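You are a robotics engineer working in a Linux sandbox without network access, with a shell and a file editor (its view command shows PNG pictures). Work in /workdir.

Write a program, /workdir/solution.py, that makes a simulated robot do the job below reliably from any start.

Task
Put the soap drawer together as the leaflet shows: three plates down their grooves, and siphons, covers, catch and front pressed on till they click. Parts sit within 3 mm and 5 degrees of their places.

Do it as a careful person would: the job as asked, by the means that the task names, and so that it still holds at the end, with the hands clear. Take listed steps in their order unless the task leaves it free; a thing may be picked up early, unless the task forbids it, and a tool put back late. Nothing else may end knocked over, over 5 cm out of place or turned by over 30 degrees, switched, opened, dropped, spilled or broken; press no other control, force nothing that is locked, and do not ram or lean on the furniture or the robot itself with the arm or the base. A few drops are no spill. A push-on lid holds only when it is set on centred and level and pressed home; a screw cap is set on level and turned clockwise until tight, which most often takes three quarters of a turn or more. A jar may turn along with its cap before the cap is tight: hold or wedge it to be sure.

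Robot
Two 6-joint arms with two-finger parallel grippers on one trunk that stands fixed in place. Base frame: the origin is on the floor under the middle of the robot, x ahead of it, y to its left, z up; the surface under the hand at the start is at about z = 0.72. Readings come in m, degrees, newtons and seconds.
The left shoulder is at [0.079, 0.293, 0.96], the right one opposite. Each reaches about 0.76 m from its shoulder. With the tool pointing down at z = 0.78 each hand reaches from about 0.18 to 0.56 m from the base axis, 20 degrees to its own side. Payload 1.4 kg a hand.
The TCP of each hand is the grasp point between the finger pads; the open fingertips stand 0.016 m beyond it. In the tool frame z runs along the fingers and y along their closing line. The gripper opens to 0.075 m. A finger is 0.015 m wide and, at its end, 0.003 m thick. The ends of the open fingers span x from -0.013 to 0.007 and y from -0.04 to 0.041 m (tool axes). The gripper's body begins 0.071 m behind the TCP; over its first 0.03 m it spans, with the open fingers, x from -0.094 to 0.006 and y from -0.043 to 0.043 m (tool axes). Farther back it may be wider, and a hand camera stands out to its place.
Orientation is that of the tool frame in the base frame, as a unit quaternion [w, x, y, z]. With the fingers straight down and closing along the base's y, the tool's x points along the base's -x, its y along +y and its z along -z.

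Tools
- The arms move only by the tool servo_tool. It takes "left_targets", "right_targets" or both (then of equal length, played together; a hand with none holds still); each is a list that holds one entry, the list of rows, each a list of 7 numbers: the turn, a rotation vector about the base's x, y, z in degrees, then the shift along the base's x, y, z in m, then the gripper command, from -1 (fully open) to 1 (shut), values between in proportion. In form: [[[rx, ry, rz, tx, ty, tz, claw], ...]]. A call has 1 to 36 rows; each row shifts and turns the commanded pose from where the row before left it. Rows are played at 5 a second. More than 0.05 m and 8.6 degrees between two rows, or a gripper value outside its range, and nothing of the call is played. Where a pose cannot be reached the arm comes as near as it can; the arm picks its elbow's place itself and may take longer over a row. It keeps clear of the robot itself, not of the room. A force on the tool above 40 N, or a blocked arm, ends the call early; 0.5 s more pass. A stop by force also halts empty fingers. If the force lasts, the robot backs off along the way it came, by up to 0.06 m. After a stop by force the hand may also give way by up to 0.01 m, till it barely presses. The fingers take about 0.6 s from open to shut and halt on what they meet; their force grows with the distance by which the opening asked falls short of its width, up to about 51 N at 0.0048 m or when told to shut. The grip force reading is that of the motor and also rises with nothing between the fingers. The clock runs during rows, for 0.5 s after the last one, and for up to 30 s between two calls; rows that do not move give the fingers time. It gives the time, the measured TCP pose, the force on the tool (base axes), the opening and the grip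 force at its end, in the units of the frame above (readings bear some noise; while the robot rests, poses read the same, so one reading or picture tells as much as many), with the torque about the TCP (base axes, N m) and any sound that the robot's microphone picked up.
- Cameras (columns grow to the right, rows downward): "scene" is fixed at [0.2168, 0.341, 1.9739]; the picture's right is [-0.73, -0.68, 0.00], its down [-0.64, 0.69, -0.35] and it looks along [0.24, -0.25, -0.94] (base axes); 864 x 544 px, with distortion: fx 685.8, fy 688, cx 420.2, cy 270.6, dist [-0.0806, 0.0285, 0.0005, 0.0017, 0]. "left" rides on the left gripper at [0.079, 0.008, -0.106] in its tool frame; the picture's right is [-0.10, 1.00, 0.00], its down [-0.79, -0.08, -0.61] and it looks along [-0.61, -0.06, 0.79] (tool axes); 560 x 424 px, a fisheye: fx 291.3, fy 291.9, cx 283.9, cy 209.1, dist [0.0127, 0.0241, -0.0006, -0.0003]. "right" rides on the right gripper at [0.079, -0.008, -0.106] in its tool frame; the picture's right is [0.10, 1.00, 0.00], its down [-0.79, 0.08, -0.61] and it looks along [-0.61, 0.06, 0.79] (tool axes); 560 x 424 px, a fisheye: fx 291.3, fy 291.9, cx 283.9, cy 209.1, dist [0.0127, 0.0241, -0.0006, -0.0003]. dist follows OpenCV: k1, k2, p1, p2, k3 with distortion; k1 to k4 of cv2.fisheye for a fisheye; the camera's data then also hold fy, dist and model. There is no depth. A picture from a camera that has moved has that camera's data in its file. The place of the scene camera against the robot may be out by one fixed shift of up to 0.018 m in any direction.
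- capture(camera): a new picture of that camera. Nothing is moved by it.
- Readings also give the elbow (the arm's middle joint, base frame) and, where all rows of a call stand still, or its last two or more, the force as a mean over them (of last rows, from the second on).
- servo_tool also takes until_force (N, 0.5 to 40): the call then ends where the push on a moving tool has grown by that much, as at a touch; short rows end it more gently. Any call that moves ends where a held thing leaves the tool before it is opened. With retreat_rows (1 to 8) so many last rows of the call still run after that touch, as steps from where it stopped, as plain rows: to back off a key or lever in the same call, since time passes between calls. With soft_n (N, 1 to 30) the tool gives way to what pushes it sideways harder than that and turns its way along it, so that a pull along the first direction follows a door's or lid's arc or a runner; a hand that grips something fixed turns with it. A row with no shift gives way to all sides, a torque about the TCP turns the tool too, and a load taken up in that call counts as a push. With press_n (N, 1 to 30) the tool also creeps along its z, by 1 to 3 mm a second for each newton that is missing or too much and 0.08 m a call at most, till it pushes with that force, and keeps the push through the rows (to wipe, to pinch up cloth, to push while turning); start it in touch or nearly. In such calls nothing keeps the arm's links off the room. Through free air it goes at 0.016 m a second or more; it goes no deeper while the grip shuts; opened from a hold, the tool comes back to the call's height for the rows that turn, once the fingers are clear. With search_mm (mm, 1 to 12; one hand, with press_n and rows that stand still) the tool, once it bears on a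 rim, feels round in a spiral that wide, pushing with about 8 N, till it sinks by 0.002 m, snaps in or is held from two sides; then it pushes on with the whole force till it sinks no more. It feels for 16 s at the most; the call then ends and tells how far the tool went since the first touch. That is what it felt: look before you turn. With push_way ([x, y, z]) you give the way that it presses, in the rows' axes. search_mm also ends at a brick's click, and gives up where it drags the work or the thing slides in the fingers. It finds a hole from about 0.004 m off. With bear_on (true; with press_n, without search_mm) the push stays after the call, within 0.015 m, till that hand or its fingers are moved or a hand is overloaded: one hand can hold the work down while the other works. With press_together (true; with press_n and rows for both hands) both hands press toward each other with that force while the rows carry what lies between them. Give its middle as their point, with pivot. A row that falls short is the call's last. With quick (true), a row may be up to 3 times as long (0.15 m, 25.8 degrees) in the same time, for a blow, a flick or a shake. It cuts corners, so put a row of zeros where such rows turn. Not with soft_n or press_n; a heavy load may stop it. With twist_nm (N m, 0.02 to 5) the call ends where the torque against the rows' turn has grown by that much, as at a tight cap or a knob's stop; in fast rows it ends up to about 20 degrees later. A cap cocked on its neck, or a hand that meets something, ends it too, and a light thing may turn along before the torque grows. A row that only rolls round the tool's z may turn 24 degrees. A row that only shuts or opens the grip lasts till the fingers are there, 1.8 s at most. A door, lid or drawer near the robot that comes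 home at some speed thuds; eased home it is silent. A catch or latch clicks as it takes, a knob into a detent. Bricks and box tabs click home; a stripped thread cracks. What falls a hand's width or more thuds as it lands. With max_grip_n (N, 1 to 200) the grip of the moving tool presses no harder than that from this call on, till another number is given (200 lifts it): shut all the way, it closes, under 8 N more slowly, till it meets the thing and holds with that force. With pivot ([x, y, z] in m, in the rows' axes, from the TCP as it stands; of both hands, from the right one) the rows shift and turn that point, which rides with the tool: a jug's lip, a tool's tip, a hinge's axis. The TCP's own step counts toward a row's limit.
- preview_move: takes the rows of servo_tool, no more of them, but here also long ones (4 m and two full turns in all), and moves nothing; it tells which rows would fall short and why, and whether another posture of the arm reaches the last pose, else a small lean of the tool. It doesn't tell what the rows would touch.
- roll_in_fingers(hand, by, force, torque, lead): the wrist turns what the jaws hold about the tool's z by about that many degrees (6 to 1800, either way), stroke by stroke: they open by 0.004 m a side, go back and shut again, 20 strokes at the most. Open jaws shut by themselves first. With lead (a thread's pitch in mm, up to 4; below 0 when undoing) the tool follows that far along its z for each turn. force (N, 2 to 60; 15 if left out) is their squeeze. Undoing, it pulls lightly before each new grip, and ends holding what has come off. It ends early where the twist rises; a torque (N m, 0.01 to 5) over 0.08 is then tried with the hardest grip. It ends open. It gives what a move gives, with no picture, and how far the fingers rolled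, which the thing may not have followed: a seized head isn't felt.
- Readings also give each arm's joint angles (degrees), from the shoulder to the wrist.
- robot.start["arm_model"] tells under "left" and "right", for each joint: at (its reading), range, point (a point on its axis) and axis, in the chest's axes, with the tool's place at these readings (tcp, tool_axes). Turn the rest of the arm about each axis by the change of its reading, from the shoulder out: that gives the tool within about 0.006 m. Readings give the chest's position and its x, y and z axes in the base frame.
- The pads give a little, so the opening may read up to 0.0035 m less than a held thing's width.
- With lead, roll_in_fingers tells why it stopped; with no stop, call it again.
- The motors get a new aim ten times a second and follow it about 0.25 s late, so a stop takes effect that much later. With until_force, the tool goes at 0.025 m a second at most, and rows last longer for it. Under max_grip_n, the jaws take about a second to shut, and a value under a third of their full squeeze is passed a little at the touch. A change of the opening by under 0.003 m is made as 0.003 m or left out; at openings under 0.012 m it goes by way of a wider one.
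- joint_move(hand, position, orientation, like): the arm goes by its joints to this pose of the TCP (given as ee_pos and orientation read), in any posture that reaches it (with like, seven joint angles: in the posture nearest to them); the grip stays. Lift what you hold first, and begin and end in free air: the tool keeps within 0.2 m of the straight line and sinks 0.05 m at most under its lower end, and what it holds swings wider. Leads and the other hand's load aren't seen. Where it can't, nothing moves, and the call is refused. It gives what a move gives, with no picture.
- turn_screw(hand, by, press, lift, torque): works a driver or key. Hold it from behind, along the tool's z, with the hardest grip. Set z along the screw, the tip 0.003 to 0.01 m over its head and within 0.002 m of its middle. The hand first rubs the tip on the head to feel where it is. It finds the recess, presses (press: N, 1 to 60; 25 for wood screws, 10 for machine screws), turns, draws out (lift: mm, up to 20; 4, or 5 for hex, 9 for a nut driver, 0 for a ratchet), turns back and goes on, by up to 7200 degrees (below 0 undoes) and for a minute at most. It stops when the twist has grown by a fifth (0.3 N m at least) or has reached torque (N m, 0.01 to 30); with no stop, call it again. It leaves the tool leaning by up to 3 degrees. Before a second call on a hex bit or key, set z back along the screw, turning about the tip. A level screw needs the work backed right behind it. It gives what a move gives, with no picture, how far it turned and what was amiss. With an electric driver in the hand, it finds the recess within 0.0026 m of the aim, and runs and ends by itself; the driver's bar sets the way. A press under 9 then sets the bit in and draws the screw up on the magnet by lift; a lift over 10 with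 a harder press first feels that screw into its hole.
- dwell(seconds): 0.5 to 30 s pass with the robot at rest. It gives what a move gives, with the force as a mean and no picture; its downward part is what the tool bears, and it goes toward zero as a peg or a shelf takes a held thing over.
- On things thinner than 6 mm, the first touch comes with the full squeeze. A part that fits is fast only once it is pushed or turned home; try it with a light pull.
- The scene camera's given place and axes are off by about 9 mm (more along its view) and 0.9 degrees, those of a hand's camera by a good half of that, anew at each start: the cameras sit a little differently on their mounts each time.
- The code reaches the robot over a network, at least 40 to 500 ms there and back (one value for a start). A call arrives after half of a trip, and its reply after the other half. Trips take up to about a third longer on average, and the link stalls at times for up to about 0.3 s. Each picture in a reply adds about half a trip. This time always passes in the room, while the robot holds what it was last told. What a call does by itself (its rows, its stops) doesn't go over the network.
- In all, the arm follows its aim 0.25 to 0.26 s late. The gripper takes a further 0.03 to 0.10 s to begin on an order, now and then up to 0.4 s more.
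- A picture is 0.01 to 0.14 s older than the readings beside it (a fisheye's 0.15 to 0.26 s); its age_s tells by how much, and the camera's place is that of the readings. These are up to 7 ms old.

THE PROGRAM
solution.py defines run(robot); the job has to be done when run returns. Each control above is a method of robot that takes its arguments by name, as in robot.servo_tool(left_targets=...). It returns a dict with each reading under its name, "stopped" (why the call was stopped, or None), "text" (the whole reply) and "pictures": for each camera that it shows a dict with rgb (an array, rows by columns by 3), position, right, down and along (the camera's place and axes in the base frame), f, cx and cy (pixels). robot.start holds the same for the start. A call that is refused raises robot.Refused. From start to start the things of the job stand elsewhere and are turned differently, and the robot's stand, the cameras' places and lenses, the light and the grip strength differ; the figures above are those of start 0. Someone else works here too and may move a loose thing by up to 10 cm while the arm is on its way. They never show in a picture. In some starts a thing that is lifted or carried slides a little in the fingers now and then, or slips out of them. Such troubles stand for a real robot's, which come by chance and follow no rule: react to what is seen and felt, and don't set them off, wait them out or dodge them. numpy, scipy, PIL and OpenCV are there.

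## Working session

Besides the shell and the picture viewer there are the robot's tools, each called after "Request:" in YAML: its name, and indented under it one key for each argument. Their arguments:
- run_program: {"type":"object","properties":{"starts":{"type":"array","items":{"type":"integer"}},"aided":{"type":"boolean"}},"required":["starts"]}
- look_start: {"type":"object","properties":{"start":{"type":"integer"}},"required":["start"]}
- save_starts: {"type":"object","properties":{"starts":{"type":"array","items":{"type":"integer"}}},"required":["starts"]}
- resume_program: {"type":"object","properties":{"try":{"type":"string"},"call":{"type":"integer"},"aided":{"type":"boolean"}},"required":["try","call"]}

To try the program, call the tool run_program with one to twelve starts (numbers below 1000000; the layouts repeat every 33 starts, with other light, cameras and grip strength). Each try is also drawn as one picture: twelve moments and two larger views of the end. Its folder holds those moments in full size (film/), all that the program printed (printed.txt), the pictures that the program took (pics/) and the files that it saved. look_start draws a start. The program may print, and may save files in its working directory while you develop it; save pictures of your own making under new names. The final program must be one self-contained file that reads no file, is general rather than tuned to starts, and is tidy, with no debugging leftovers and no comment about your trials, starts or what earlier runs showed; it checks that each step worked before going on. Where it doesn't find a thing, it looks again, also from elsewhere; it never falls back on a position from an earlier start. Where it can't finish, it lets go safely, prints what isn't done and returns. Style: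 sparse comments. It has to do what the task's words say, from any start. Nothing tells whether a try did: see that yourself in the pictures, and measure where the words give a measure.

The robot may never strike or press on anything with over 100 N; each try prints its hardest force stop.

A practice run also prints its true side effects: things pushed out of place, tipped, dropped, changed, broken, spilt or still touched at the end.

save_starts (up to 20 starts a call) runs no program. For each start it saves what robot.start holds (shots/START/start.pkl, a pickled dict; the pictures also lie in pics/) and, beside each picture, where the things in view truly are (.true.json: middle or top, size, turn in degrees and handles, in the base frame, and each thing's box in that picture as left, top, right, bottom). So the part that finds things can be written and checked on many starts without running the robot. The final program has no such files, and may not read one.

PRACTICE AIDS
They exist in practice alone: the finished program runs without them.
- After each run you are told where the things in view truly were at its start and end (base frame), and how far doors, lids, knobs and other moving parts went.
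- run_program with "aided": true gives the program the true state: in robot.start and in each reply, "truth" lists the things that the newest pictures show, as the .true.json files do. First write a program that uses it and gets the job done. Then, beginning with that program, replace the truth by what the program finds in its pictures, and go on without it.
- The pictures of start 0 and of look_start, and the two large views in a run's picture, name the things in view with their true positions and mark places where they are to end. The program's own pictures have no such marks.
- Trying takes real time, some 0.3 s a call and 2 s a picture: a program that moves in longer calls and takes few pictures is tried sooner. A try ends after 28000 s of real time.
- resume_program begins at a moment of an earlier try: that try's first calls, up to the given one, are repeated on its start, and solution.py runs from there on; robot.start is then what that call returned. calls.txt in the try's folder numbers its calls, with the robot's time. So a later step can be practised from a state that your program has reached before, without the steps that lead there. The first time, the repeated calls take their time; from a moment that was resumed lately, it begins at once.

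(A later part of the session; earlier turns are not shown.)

View /workdir/tmp/a.png

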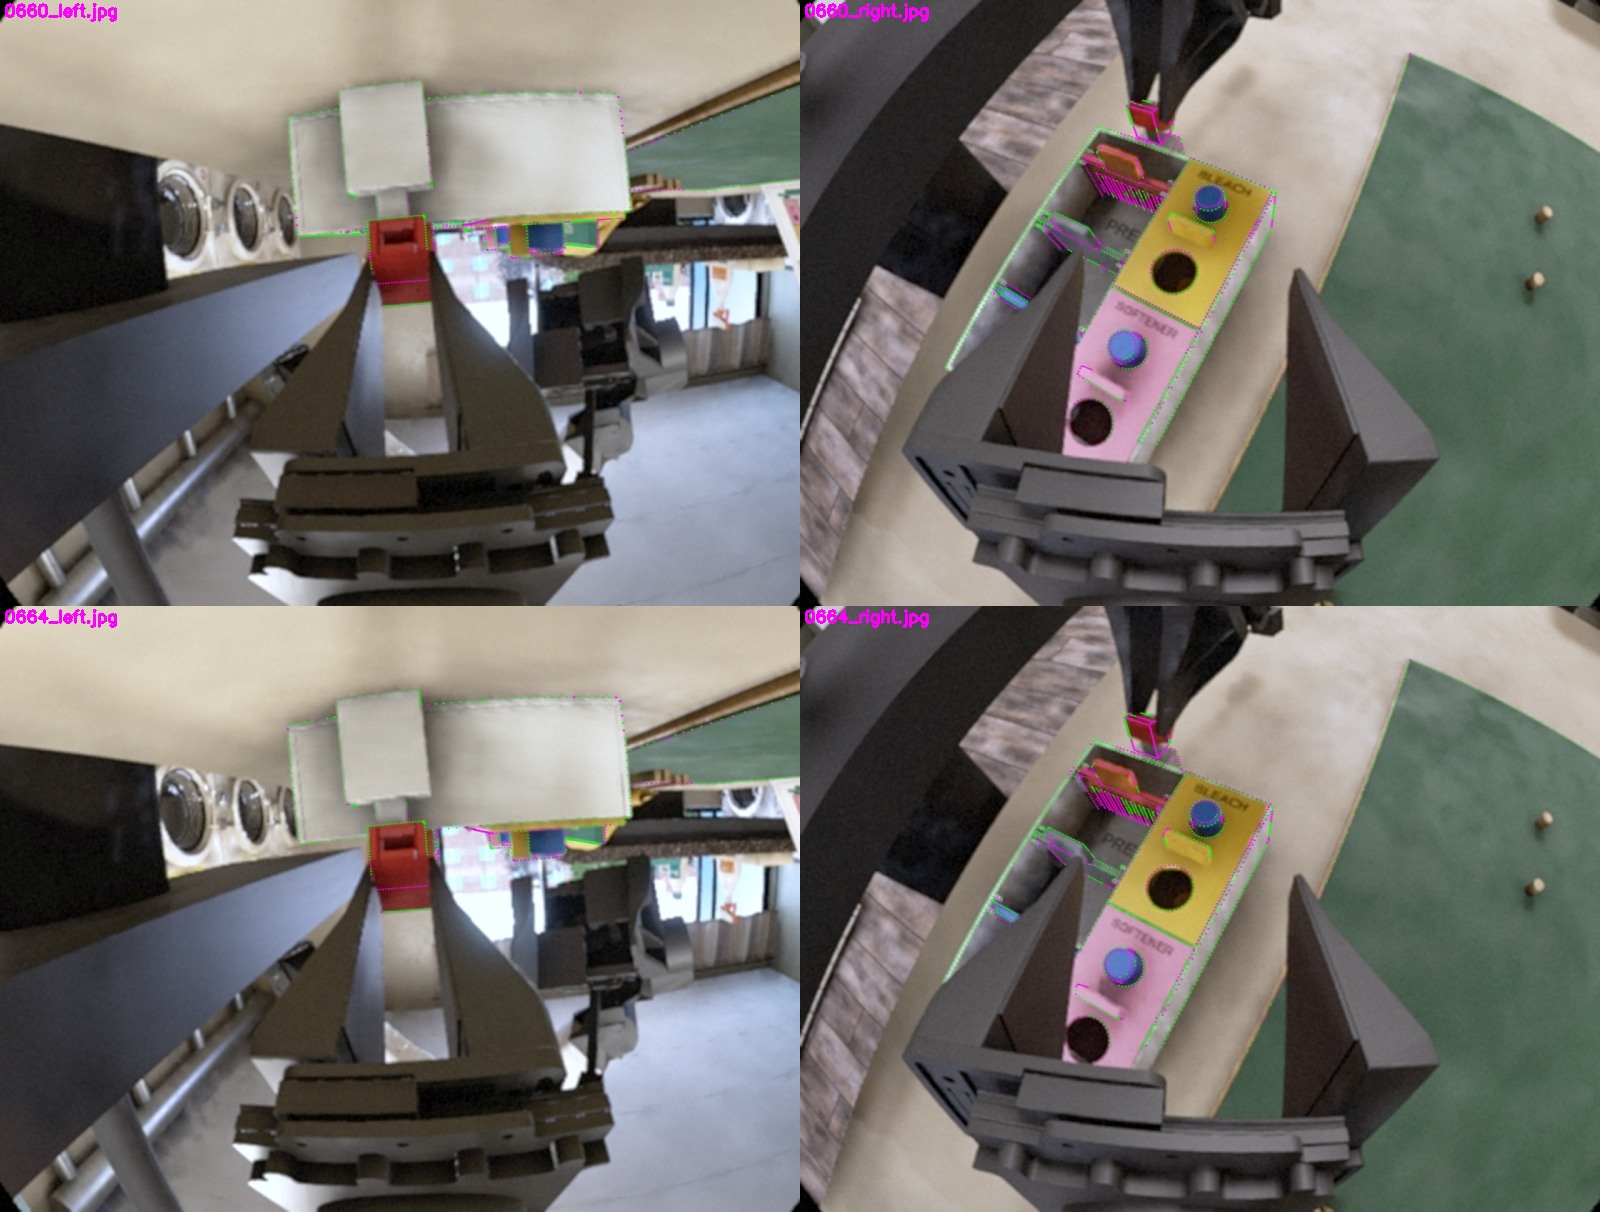

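```bash
cd /workdir && ls && wc -l src/*.py && ls runs | tail -30
```

```text
exp
pics
runs
shots
solution.py
src
src_015
src_017
src_019
src_020
src_old
src_pre_tidy
start0
tmp
tools
  125 src/a_geom.py
   54 src/b_kin.py
   74 src/c_shape.py
   45 src/d_parts.py
   52 src/e_view.py
  176 src/f_fit.py
  249 src/g_arm.py
   84 src/h_kit.py
  315 src/i_bench.py
  279 src/j_plan.py
  389 src/k_job.py
 1842 total
019_start69
019_start75
019_start77
019_start88
020_start103
020_start104
020_start105
020_start106
020_start109
020_start112
020_start113
020_start115
020_start123
020_start132
025_start113
025_start132
025_start204
025_start206
025_start211
025_start222
026_start10267
026_start113
026_start132
026_start200
026_start204
026_start206
026_start217
026_start222
026_start240
026_start60272
```

```bash
cd /workdir && cat src/d_parts.py src/h_kit.py
```

```text
def drawer_pieces():
    pieces = [box(-95, 95, -66, 66, 0, 3), box(-1.5, 1.5, -66, -9, 0, 48), box(95, 115, 13, 41, 0, 36),
              np.vstack([box(102.7, 109.3, 21.8, 32.2, 36, 48), box(104.4, 107.6, 23.5, 30.5, 36, 50)])]
    pieces += [box(-95, 95, y - 1.5, y + 1.5, 0, 48) for y in (-64.5, -9.5, 64.5)]
    pieces += [box(x - 1.5, x + 1.5, -66, 66, 0, 48) for x in (-93.5, 93.5)]
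    pieces += [np.vstack([cylinder(5, 0, 36, x, -37), cylinder(3.6, 0, 37.5, x, -37)]) for x in POSTS]
    for x, s, y in itertools.product(GROOVES, (-1, 1), (-8, 58)):
        pieces.append(prism([(x + s * d, z) for d, z in ((1.9, 0), (5.5, 0), (5.5, 46), (4.6, 46), (1.9, 43.3))], y, y + 5))
    for y in (-42, 42):
        pieces += [box(-102, -99, y - 8, y + 8, 0, 43), box(-102, -95, y - 2.5, y + 2.5, 0, 43)]
    return pieces


def front_pieces():
    pieces = [rounded(-4.8, 5, -76, 76, 0, 68, 2), rounded(-16.7, -12.5, -40, 40, 0, 24, 1.2), box(-16, -4.8, -40, 40, 0, 5)]
    for y, s in itertools.product((-42, 42), (-1, 1)):
        pieces += [box(5, 12, y + 9 * s, y + 12 * s, 0, 46), box(9, 12, y + 3.6 * s, y + 12 * s, 0, 46)]
    return pieces


def plate_shape(gap, legs):
    pieces = [box(-1.6, 1.6, -35, 35, gap, 44), rounded(-2.4, 2.4, -13.8, 13.8, 43, 64, 1)]
    return Shape(pieces + [box(-1.6, 1.6, y - half, y + half, 0, gap + 1) for y, half in legs])


# Millimetres. Every part's axes are those of the drawer once it is home: x to the back, y to the left, z up.
GROOVES, POSTS = (-34, 18, 70), (-26.5, 66.5)
DRAWER = Shape(drawer_pieces(), 3)
BOARD = Shape([box(-156, 156, -326, 326, -0.3, 0.5)], 8)
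PLATE = plate_shape(0, [])
GATE = plate_shape(5.4, [(-31, 4), (31, 4)])
COMB = plate_shape(32, [(-31, 4), (31, 4)] + [(y, 1.6) for y in range(-21, 22, 7)])
COVER = Shape([box(-45.8, 45.8, -27.5, 27.5, 5.7, 9), rounded(-3.9, 1.1, -13, 13, 7, 25, 1)]
              + [np.vstack([box(-44, 44, 23 * s, 25.8 * s, 2.5, 5.7), box(-44, 44, 23 * s, 24 * s, 0, 5.7)]) for s in (-1, 1)],
              holes=[(20, 9, 10), (-24, 9, 13)])
SIPHON = Shape([np.vstack([cylinder(8.55, 0, 55.2), cylinder(7, 0, 57)]),
                np.vstack([cylinder(13.1, 33.6, 34.8), cylinder(8, 32.2, 36.2)])], 1.5)
CATCH = Shape([prism([(7.45, 0), (-7.45, 0), (-7.45, 31.2), (-4, 31.2), (7.45, 21.6)], -9.45, 9.45)], 1)
FRONT = Shape(front_pieces(), 2.5)
RACK = Shape([box(2.3 * s, 8.5 * s, -38, 38, 0, 12) for s in (-1, 1)], 4)
PEG = Shape([cylinder(4.6, 0, 12.8)])
RACKS, PEGS = ((-71.5, -149.7), (-71.5, -261.7), (-14.5, -204.7)), ((-9.5, 140), (-9.5, 202))
SLAB = Shape([box(-160, 160, -330, 330, -50, 0)], 100)
LEAFLET = Shape([box(185, 400, -300, 300, 0, 280)], 100)
LAUNDRY = Shape([box(-130, 200, -650, -385, 0, 100)], 100)
TABLE, BOARD_TOP, RIM = 0.72, 0.728, 0.048
TAKING, LEAVING = 0.016, 0.008
TILTS = np.arange(-180, 180, 7.5)
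Grasp = namedtuple('Grasp', 'pose width cost')


def opening_for(width, spare=TAKING):
    return np.minimum(width + spare, WIDE)


class Kind:
    """A shape with its grasps, the ways that it can lie, and the heights (mm) at which it enters its seat and may be let go.

    A pinch is an axis to close along, a point (mm), the width there (mm) and a cost.
    A twin is an axis and its height (mm), a half turn about which leaves the shape looking much the same.
    """

    def __init__(self, shape, pinches, rests, travel, engaged, spins=1, twins=()):
        self.shape, self.travel, self.engaged = shape, travel / 1000, engaged / 1000
        self.spins = pose(rot(EZ, np.arange(spins) * 180 / spins))
        self.twins = [pose(rot(axis, 180), 2 * EZ * height / 1000) for axis, height in twins]
        self.rests = [rot(axis, tilt) for axis, tilts in rests for tilt in tilts]
        found, depths = [], ((5, 0), (8, 0.2), (11.5, 1))
        for (axis, point, width, cost), sign, (depth, extra) in itertools.product(pinches, (1, -1), depths):
            z = rot(axis, TILTS) @ (EX if axis[2] else -EZ)
            y = np.broadcast_to(sign * axis, z.shape)
            grasps = pose(np.stack([np.cross(y, z), y, z], -1), np.array(point) / 1000) @ pose(p=-EZ * depth / 1000)
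            found += [(T, width / 1000, cost + extra) for T in grasps[self.admits(grasps, width / 1000)]]
        self.grasps = Grasp(*map(np.array, zip(*found)))

    def admits(self, grasps, width):
        """In which grasps nothing of the part but the pinched faces touches the hand."""
        local = apply(inv(grasps), self.shape.points[::len(self.shape.points) // 700 + 1])
        beside = np.abs(local[..., 1]) - width / 2
        blade = local * [1, 0, 1] + EY * 0.003
        in_blade = FINGERS[0].distance(blade.reshape(-1, 3)).reshape(beside.shape) < 0.0015
        in_palm = PALM.distance(local.reshape(-1, 3)).reshape(beside.shape) < 0.005
        return ~((in_blade & (beside > 0.0004) & (beside < 0.025)) | in_palm).any(1)

    def grasp(self, index):
        return Grasp(*(field[index] for field in self.grasps))

    def like(self, grasp, reach):
        distance, angle = gap(self.grasps.pose, grasp.pose)
        return (distance < reach) & (angle < 20)


class Part(Body):
    def __init__(self, name, kind, colour, seat=(0, 0, 0), shape=None):
        super().__init__(name, shape or kind.shape, colour)
        self.kind, self.seat = kind, pose(p=np.array(seat) / 1000)
        self.snaps, self.clicked = kind.shape is not PLATE, False
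        self.grip_cost, self.came_from = 0, None


def make_drawer():
    return Part('drawer', Kind(DRAWER, [(EY, (x, -37, 39), 58, 0) for x in (-15, -8, -1)], [(EY, (0,))], 0, 0), 'white')


def make_parts():
    """The parts in the leaflet's order, each with its place in the drawer (mm)."""
    plate = Kind(PLATE, [(EY, (0, 0, 57), 27.6, 0), (EX, (0, 0, 56), 5, 0.2)]
                 + [(EX, (0, y, z), 3.2, 0.5) for y in (-30, 30) for z in (8, 38)],
                 [(EY, (-89, 89))], 45, 12)
    siphon = Kind(SIPHON, [(EY, (0, 0, z), 17, 0) for z in (9, 20, 50)],
                  [(EY, (0, 82, 102))], 30.5, 14, 12, [(EY, 28.5), (EY, 34.2)])
    cover = Kind(COVER, [(EY, (-1.5, 0, 20), 26, 0), (EX, (-1.5, 0, 20), 5, 0.2)]
                 + [(EY, (x, 0, 8), 55, 0.5) for x in (-32, 32)] + [(EZ, (x, 0, 7.4), 3.3, 0.8) for x in (-41, 39)],
                 [(EY, (0, 160, -160)), (EX, (132, -132))], 16.5, 0, twins=[(EZ, 0)])
    catch = Kind(CATCH, [(EY, (x, 0, z), 18.9, abs(x) / 10) for x in (-3, 0, 3) for z in (7, 13, 20)]
                 + [(EY, (-2, 0, 24), 18.9, 0.4), (EX, (0, 0, 16), 14.9, 0.3), (EX, (0, 0, 7), 14.9, 0.3)],
                 [(EY, (0, 90, -90)), (EX, (90, -90))], 14, 4)
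    front = Kind(FRONT, [(EX, (0, 0, 60), 10, 0)] + [(EX, (0, y, z), 10, 2) for y in (-67, 67) for z in (20, 38, 56)]
                 + [(EZ, (x, y, 34), 68, 2 + abs(y) / 60) for x in (-3, 0, 3) for y in (-62, -30, 0, 30, 62)],
                 [(EY, (0, 90, -105, -90))], 50, 20)
    return [Part('orange lint comb', plate, 'orange', (GROOVES[2], 27.5, 3), COMB),
            Part('grey divider', plate, 'grey', (GROOVES[1], 27.5, 3)),
            Part('blue liquid gate', plate, 'blue', (GROOVES[0], 27.5, 3), GATE),
            Part('back siphon', siphon, 'blue', (POSTS[1], -37, 7)),
            Part('front siphon', siphon, 'blue', (POSTS[0], -37, 7)),
            Part('yellow cover', cover, 'yellow', (POSTS[1] - 20, -37, 42)),
            Part('pink cover', cover, 'pink', (POSTS[0] - 20, -37, 42)),
            Part('red catch', catch, 'red', (106, 27, 36)),
            Part('teal front', front, 'teal', (-108.5, 0, 0))]
```

```bash
cd /workdir && cat src/i_bench.py
```

```text
def alike(other, body):
    return other is not body and other.colour in (None, body.colour, body.colour.replace('grey', 'white'))


class Patch:
    """A picture's surroundings of a point: 1 where a body's colour shows, -1 where not, 0 where that tells nothing."""

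    def __init__(self, view, body, point, others):
        self.shape, eye = body.shape, view.T[:3, 3]
        self.T, self.range = pose(facing(point - eye), eye), np.linalg.norm(point - eye)
        self.cell = self.shape.radius / 20
        self.half = 38 + int(0.02 / self.cell)
        grid = np.mgrid[-self.half:self.half + 1, -self.half:self.half + 1].T.reshape(-1, 2)
        rays = np.c_[grid * self.cell, np.full(len(grid), self.range)] @ self.T[:3, :3].T
        pixels = view.project(eye + rays)
        evidence = view.inside(pixels) * (sum(likeness(sample(view.rgb, pixels), body.colour, glare) for glare in (1, 1.5)) - 1)
        for other in [*others, *view.robot]:
            if other is not body:
                beyond = (other.hit(eye, rays) - 1) * self.range / self.shape.radius
                evidence[beyond < np.where(evidence < 0, 1, 1e9 if alike(other, body) else -1)] = 0
        self.evidence = np.float32(evidence).reshape(2 * self.half + 1, -1)

    def cells(self, points):
        local = apply(inv(self.T), points)
        return local[:, :2] / local[:, 2:] * self.range / self.cell

    def silhouette(self, T, half):
        mask = np.zeros((6 * half + 3,) * 2, np.float32)
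        for value, pieces in ((1, self.shape.pieces), (0, self.shape.holes)):
            for piece in pieces:
                corners = np.int32(16 * (3 * (self.cells(apply(T, piece)) + half) + 1))
                cv2.fillConvexPoly(mask, cv2.convexHull(corners), value, shift=4)
        return cv2.resize(mask, (2 * half + 1,) * 2, interpolation=cv2.INTER_AREA)

    def best(self, R):
        """The score of the shape, so turned, at its best place, and the ray to its middle there."""
        mask = self.silhouette(pose(R, apply(self.T, EZ * self.range) - R @ self.shape.middle), 24)
        _, score, _, at = cv2.minMaxLoc(cv2.matchTemplate(self.evidence, mask, cv2.TM_CCORR))
        return score, unit(self.T[:3, :3] @ np.r_[(np.array(at) + 24 - self.half) * self.cell, self.range])

    def score(self, T):
        """The evidence within the shape's outline, and the most that it could be."""
        inside = self.silhouette(T, self.half) * self.evidence
        return inside.sum(), np.abs(inside).sum()


def board_round_green(view):
    """The pose at which the board encloses the green in a view, which may itself be tilted by some degrees."""
    pixels = np.mgrid[4:view.size[0]:8, 4:view.size[1]:8].reshape(2, -1).T
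    eye, rays = view.T[:3, 3], view.rays(pixels)
    plain = np.all([np.isinf(body.hit(eye, rays)) for body in view.robot], 0) & (rays[:, 2] < -0.3)
    green, rays, height = likeness(sample(view.rgb, pixels[plain]), 'green'), rays[plain], eye[2] - BOARD_TOP
    middle = view.on_level([green @ pixels[plain] / (green.sum() + 1)], BOARD_TOP)[0]
    mean, cov = np.r_[0, 0, 0, (eye - middle)[:2]], doubt([4, 4, 20], 80)[:5, :5]
    random = np.random.default_rng(0)
    for _ in range(15):
        draws = random.multivariate_normal(mean, cov, 500)
        turned = rays @ exp_rot(draws[:, :3])
        hits = draws[:, None, 3:] - height * turned[..., :2] / np.minimum(turned[..., 2:], -1e-3)
        inside = (np.abs(hits) < BOARD.high[:2]).all(-1)
        best = np.argsort(inside @ (0.08 - green))[:40]
        mean, cov = draws[best].mean(0), 1.5 * np.cov(draws[best].T)
    enclosed = green[inside[best[0]]]
    if enclosed.sum() < max(0.8 * green.sum(), 0.25 * len(enclosed), 50) or np.hypot(*mean[:2]) > np.radians(12):
        raise Trouble('the work board is not in sight')
    return pose(exp_rot(mean[:3]), eye) @ pose(p=-np.r_[mean[3:], height])


class Bench:
    """What is known of the things on the table, and the looking that keeps it true."""

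    def __init__(self, link):
        self.link, self.arms, self.parts = link, link.arms, make_parts()
        self.board, self.drawer = Body('board', BOARD, 'green'), make_drawer()
        self.racks = [Body('rack', RACK, 'wood', pose(p=(x / 1000, y / 1000, 0)), self.board) for x, y in RACKS]
        self.fixtures = [Body('peg', PEG, 'wood', pose(p=(x / 1000, y / 1000, 0)), self.board) for x, y in PEGS] + self.racks
        self.slab = Body('board', SLAB, None, np.eye(4), self.board)
        self.surroundings = [Body('surroundings', shape, None, np.eye(4), self.board) for shape in (LEAFLET, LAUNDRY)]
        self.stand = [Body('stand', shape, None, np.eye(4)) for shape in STAND]

    def things(self):
        return [body for body in [self.drawer, *self.parts] if body.local is not None]

    def borne_by(self, frame):
        return [body for body in [self.drawer, *self.parts] if frame in body.chain()]

    def held(self, arm):
        return next((thing for thing in self.things() if thing.parent is arm), None)

    def level(self, point):
        return BOARD_TOP if self.slab.distance(np.array([[*point[:2], BOARD_TOP]]))[0] < 0.003 else TABLE

    def find_board(self):
        """Places the board so that both cameras stand over it as their pictures show."""
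        for arm in self.arms:
            arm.gain = white_balance(self.link.picture(arm.name))
        views = [arm.view() for arm in self.arms]
        boards = [self.contest(self.board, [self.board], [view], [board_round_green(view)], doubt(1.5, 8))[1] for view in views]
        read = np.array([view.T[:3, 3] for view in views])
        seen = np.array([apply(inv(T), eye) for T, eye in zip(boards, read)])
        R = rot(EZ, np.angle(complex(*(read[0] - read[1])[:2]) / complex(*(seen[0] - seen[1])[:2]), deg=True))
        origins = read - seen @ R.T
        if np.linalg.norm(origins[0] - origins[1]) > 0.1:
            raise Trouble('the hands see the work board in different places')
        self.board.local = pose(R, (*origins.mean(0)[:2], BOARD_TOP))
        for arm, view, T in zip(self.arms, views, boards):
            arm.expect()
            fit([arm], [view], [self.board, *self.fixtures], [5, 3, 2], guesses={arm: self.board.T @ inv(T) @ arm.T})
            arm.learn()

    def spots(self, view, body):
        """Where a view has patches of a body's colour that nothing else explains, the likeliest first."""
        mask = likeness(view.rgb, body.colour) > 0.5
        mask[0, 0] = True
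        pixels, eye = np.argwhere(mask)[:, ::-1], view.T[:3, 3]
        points = view.on_level(pixels, BOARD_TOP + 0.012)
        keep = (points[:, 0] > 0.17) & (np.abs(points[:, 1]) < 0.65) & (apply(inv(self.board.T), points)[:, 0] < 0.18)
        keep &= self.slab.distance(points) < 0.25
        for other in [*self.surroundings, *self.stand, *view.robot, *self.things()]:
            if alike(other, body):
                keep[keep] = np.isinf(other.hit(eye, points[keep] - eye))
        mask[mask] = keep
        _, _, stats, middles = cv2.connectedComponentsWithStats(cv2.morphologyEx(np.uint8(mask), cv2.MORPH_OPEN, np.ones((3, 3))))
        points = view.on_level(np.nan_to_num(middles), BOARD_TOP + 0.012)
        size = stats[:, 4] * (np.linalg.norm(points - eye, axis=1) / view.focal[0] / body.shape.radius) ** 2
        return [points[k] for k in np.argsort(np.abs(np.log(size + 1e-9))) if k and 0.08 < size[k] < 6][:3]

    def search(self, body, rests, point, views, guesses=()):
        """The pose near a point that best explains the views, with its score; or None."""
        others = self.things() + self.fixtures
        patches = [Patch(view, body, point, others) for view in views]
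        ranked = []
        for R in (R for rest in rests for R in rot(EZ, np.arange(0, 360, 12)) @ rest):
            scores, rays = zip(*(patch.best(R) for patch in patches))
            height = self.level(point) - ((body.shape.corners - body.shape.middle) @ R[2]).min()
            across = [max(s, 1) * (np.eye(3) - np.outer(r, r)) for s, r in zip(scores, rays)] + [30 * np.outer(EZ, EZ)]
            through = [patch.T[:3, 3] for patch in patches] + [EZ * height]
            middle = np.linalg.solve(sum(across), sum(A @ p for A, p in zip(across, through)))
            ranked.append((sum(scores), pose(R, middle - R @ body.shape.middle)))
        poses = []
        for _, T in sorted(ranked, key=lambda r: -r[0]):
            axes = slice(2, 3) if body.shape is SIPHON else slice(0, 3)
            if len(poses) < 8 and all((T * kept)[:3, axes].sum(0).min() < 0.8 for kept in poses):
                poses.append(T)
        best, others = None, [o for o in others if o is not body]
        span = max(view.focal[0] * body.shape.radius / patch.range for view, patch in zip(views, patches))
        rough = doubt([5, 5, 10], 6) if len(views) > 1 else doubt([0.5, 0.5, 10], [6, 6, 0.5])
        for k, T in enumerate([*guesses, *poses]):
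            trial = Body(body.name, body.shape, body.colour, T)
            trial.cov = doubt(2, 2) if k < len(guesses) else rough
            share, due = match(fit([trial], views, [trial], np.geomspace(max(3, span / 8), 2, 5), others))
            score, most = np.sum([patch.score(trial.T) for patch in patches], 0)
            sunk = -self.slab.distance(apply(trial.T, body.shape.corners)).min()
            merit = max(score, most / 2) * (1 + share) ** 2 * np.interp(sunk, [0.003, 0.005], [1, 0.7])
            if (score > max(0.4 * most, 30) and share > 0.3 or share > 0.6 and due > 100) and (best is None or merit > best[0]):
                best = merit, trial.T
        return best

    def rim_places(self, view, yaws):
        """Poses of the drawer at which its rims lie best on the thin bright lines of a view."""
        cell, half, found = 0.002, 64, []
        x, y = np.meshgrid(np.arange(0.05, 0.85, cell), np.arange(-0.45, 0.45, cell))
        rims = [piece for piece in DRAWER.pieces if piece[:, 2].max() == RIM]
        for level in (TABLE, BOARD_TOP):
            pixels = view.project(np.stack([x, y, np.full_like(x, level + RIM)], -1))
            white = np.log(sample(view.rgb.min(2), pixels) + 20)
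            lines = np.minimum(cv2.morphologyEx(white, cv2.MORPH_TOPHAT, np.ones((5, 5))), 0.2) * view.inside(pixels)
            lines = cv2.GaussianBlur(lines, (0, 0), 0.8) - cv2.GaussianBlur(lines, (0, 0), 3)
            for R in rot(EZ, yaws):
                template = np.zeros((2 * half + 1,) * 2, np.float32)
                for rim in rims:
                    cv2.fillConvexPoly(template, cv2.convexHull(np.int32(16 * (rim @ R[:2].T / cell + half))), 1, shift=4)
                _, score, _, (i, j) = cv2.minMaxLoc(cv2.matchTemplate(lines, template / template.sum(), cv2.TM_CCORR))
                found.append((score, pose(R, (x[0, i + half], y[j + half, 0], level))))
        return [T for _, T in sorted(found, key=lambda f: -f[0]) if T[2, 3] == self.level(T[:3, 3])]

    def contest(self, frame, bodies, views, starts, cov, tries=1):
        """Fits a frame from guesses round each of these poses, and gives the best share of matched edges with its pose."""
        kept, others, found = (frame.local, frame.cov), self.things() + self.fixtures, []
        twists = np.random.default_rng(0).multivariate_normal(np.zeros(6), cov, tries) * np.linspace(0, 1.5, tries)[:, None]
        for start, twist in itertools.product(starts, twists):
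            frame.local, frame.cov = start, cov
            share, due = match(fit([frame], views, bodies, [14, 9, 5, 3, 2], others, {frame: nudged(start, twist)}))
            found.append((share * (due > 25), frame.local))
        frame.local, frame.cov = kept
        return max(found, key=lambda f: f[0])

    def locate(self, body, views):
        """Looks for a body all over these views."""
        if body is self.drawer:
            places = [T for view in views for T in self.rim_places(view, np.arange(0, 360, 3))[:4]]
            places += [body.local] * (body.local is not None)
            share, T = self.contest(body, self.borne_by(body), views, places, doubt([0.3, 0.3, 2], [3, 3, 0.3]))
            found = [(share, T)] if share > 0.65 else []
        else:
            found = [self.search(body, [], apply(T, PLATE.middle), views, [T]) for T in self.rack_places(body)]
            for view in views:
                if not any(found):
                    found = [self.search(body, body.kind.rests, point, views) for point in self.spots(view, body)]
        if any(found):
            body.parent, body.local, body.cov = None, max(filter(None, found), key=lambda f: f[0])[1], doubt(2, 2)
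            body.astray = False
        return any(found)

    def rack_places(self, body):
        return [rack.T for rack in self.racks if body.kind.shape is PLATE]

    def look(self, *arms, at=None):
        """Takes the hands' pictures and brings the hands and what they show into agreement with them."""
        self.link.call('dwell', seconds=0.5)
        views = [arm.view() for arm in arms]
        for thing in self.things():
            if thing.parent in arms:
                thing.loosen(*(([0.5, 1, 0.5], [0.3, 0.2, 0.6]) if thing.parent.touched else (0.3, 0.2)), PADS)
            elif thing.parent is None and thing is self.drawer and any(arm.touched for arm in arms):
                thing.loosen([0, 0, 2], [3, 3, 0], thing.middle)
            elif thing.parent is None and np.trace(thing.cov[3:, 3:]) < 0.002 ** 2:
                thing.loosen([0, 0, 0.4], [0.7, 0.7, 0], thing.middle)
        for arm in arms:
            arm.expect()
        groups = self.settle(arms, views, at)
        for arm, view in zip(arms, views):
            arm.learn()
            view.attach(None)
            view.robot = [body.frozen() for body in view.robot]
        return views, groups

    def settle(self, arms, views, at=None):
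        things = [thing for thing in self.things() if thing.chain()[-1] not in set(self.arms) - set(arms)]
        anchors = [self.board, *self.fixtures] + [thing for thing in things if thing.chain()[-1] not in arms]
        priors = {frame: (frame.local, frame.cov) for frame in [*arms, *things]}

        def restore(frames):
            for frame in frames:
                frame.local, frame.cov = priors[frame]

        def fit_all(reaches):
            guesses = {frame: frame.local for frame in priors}
            restore(priors)
            return fit(list(priors), views, [self.board, *self.fixtures, *things], reaches + [5, 3, 2], guesses=guesses)

        for arm, view in zip(arms, views):
            if np.trace(arm.cov[:3, :3]) > np.radians(4) ** 2:
                self.first_sight(arm, view, anchors)
        groups = fit_all([12, 8])
        if any([self.resight(arm, view, anchors, groups) for arm, view in zip(arms, views)]):
            groups = fit_all([])
        for thing in things:
            for remedy in (self.refit, self.reverse) * (thing in (self.drawer, at)):
                if remedy(thing, views, groups):
                    priors[thing] = thing.local, doubt(0.5, 1)
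                    groups = fit_all([])
        for thing in things:
            share, due = match(groups, self.witnesses(thing, groups))
            thing.astray = share < 0.25 if due > 25 else thing.astray
        restore(thing for thing in things if thing.astray)
        return groups

    def witnesses(self, thing, groups):
        """A thing that is mostly hidden is judged together with what it bears."""
        return [thing] if match(groups, [thing]).due > 80 else self.borne_by(thing)

    def first_sight(self, arm, view, anchors):
        """Finds a hand that may be some centimetres and degrees from where it is read."""
        read, starts = arm.T, []
        for shift in 0.03 * np.array([0 * EX, EX, -EX, EY, -EY]):
            arm.local = shifted(read, shift)
            starts.append(best_turn(view, [body for body in anchors if body in (self.board, self.drawer)]) @ inv(view.local))
        share, T = self.contest(arm, anchors, [view], starts, doubt(4, 25))
        arm.local = T if share > 0.5 else read
        if arm.local is read:
            raise Trouble(f"the {arm.name} hand's picture doesn't show what it should")

    def resight(self, arm, view, anchors, groups):
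        """Tries other poses for a hand whose picture matches poorly, and tells whether one was better."""
        groups = [e for e in groups if e.view is view and e.body in anchors]
        whole, drawer = match(groups), match(groups, [self.drawer])
        if (whole.due < 150 or whole.share > 0.45) and (drawer.due < 150 or drawer.share > 0.72):
            return False
        share, T = self.contest(arm, anchors, [view], [arm.T], doubt(1, 3), 6)
        if share > max(whole.share + 0.06, 0.55):
            arm.local = T
        return arm.local is T

    def reverse(self, part, views, groups):
        """Turns a part's pose round if it matches better that way, and tells whether it does."""
        before = match(groups, [part])
        if before.due < 80 or before.share > 0.75 or part.clicked or not part.kind.twins:
            return False
        share, turned = self.contest(part, [part], views, part.local @ part.kind.twins, doubt(2, 2))
        if share > max(0.6, 0.08 + self.contest(part, [part], views, [part.local, *(turned @ part.kind.twins)], doubt(2, 2))[0]):
            part.local = turned
        return part.local is turned

    def refit(self, thing, views, groups):
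        """Looks for a thing that matches poorly nearby, and tells whether it was found."""
        bodies = self.witnesses(thing, groups)
        before = match(groups, bodies)
        if before.due <= 25 or before.share > (0.6 if thing is self.drawer else 0.5):
            return False
        starts, spread = [thing.local], Frame(thing.local)
        spread.cov = doubt(1, 0.5)
        if thing.parent in self.arms:
            spread.loosen([3, 15, 3], [4, 0, 4], PADS)
        else:
            spread.loosen(*((5, 4) if thing.parent else ([0, 0, 8], [8, 8, 0])), apply(thing.local, thing.shape.middle))
        if thing.parent is None and thing is self.drawer:
            starts += self.rim_places(views[0], heading(thing.T) + np.arange(-15, 16, 3))[:1]
        elif thing.parent is None:
            eye, ray = views[0].T[:3, 3], Patch(views[0], thing, thing.middle, self.things()).best(thing.T[:3, :3])[1]
            starts.append(shifted(thing.T, eye + ray * (thing.middle[2] - eye[2]) / ray[2] - thing.middle))
        share, local = self.contest(thing, bodies, views, starts, spread.cov, 12 // len(starts))
        if share > max(0.6, before.share + (0.15 if thing is self.drawer else 0.3)):
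            thing.local = local
        return thing.local is local
```

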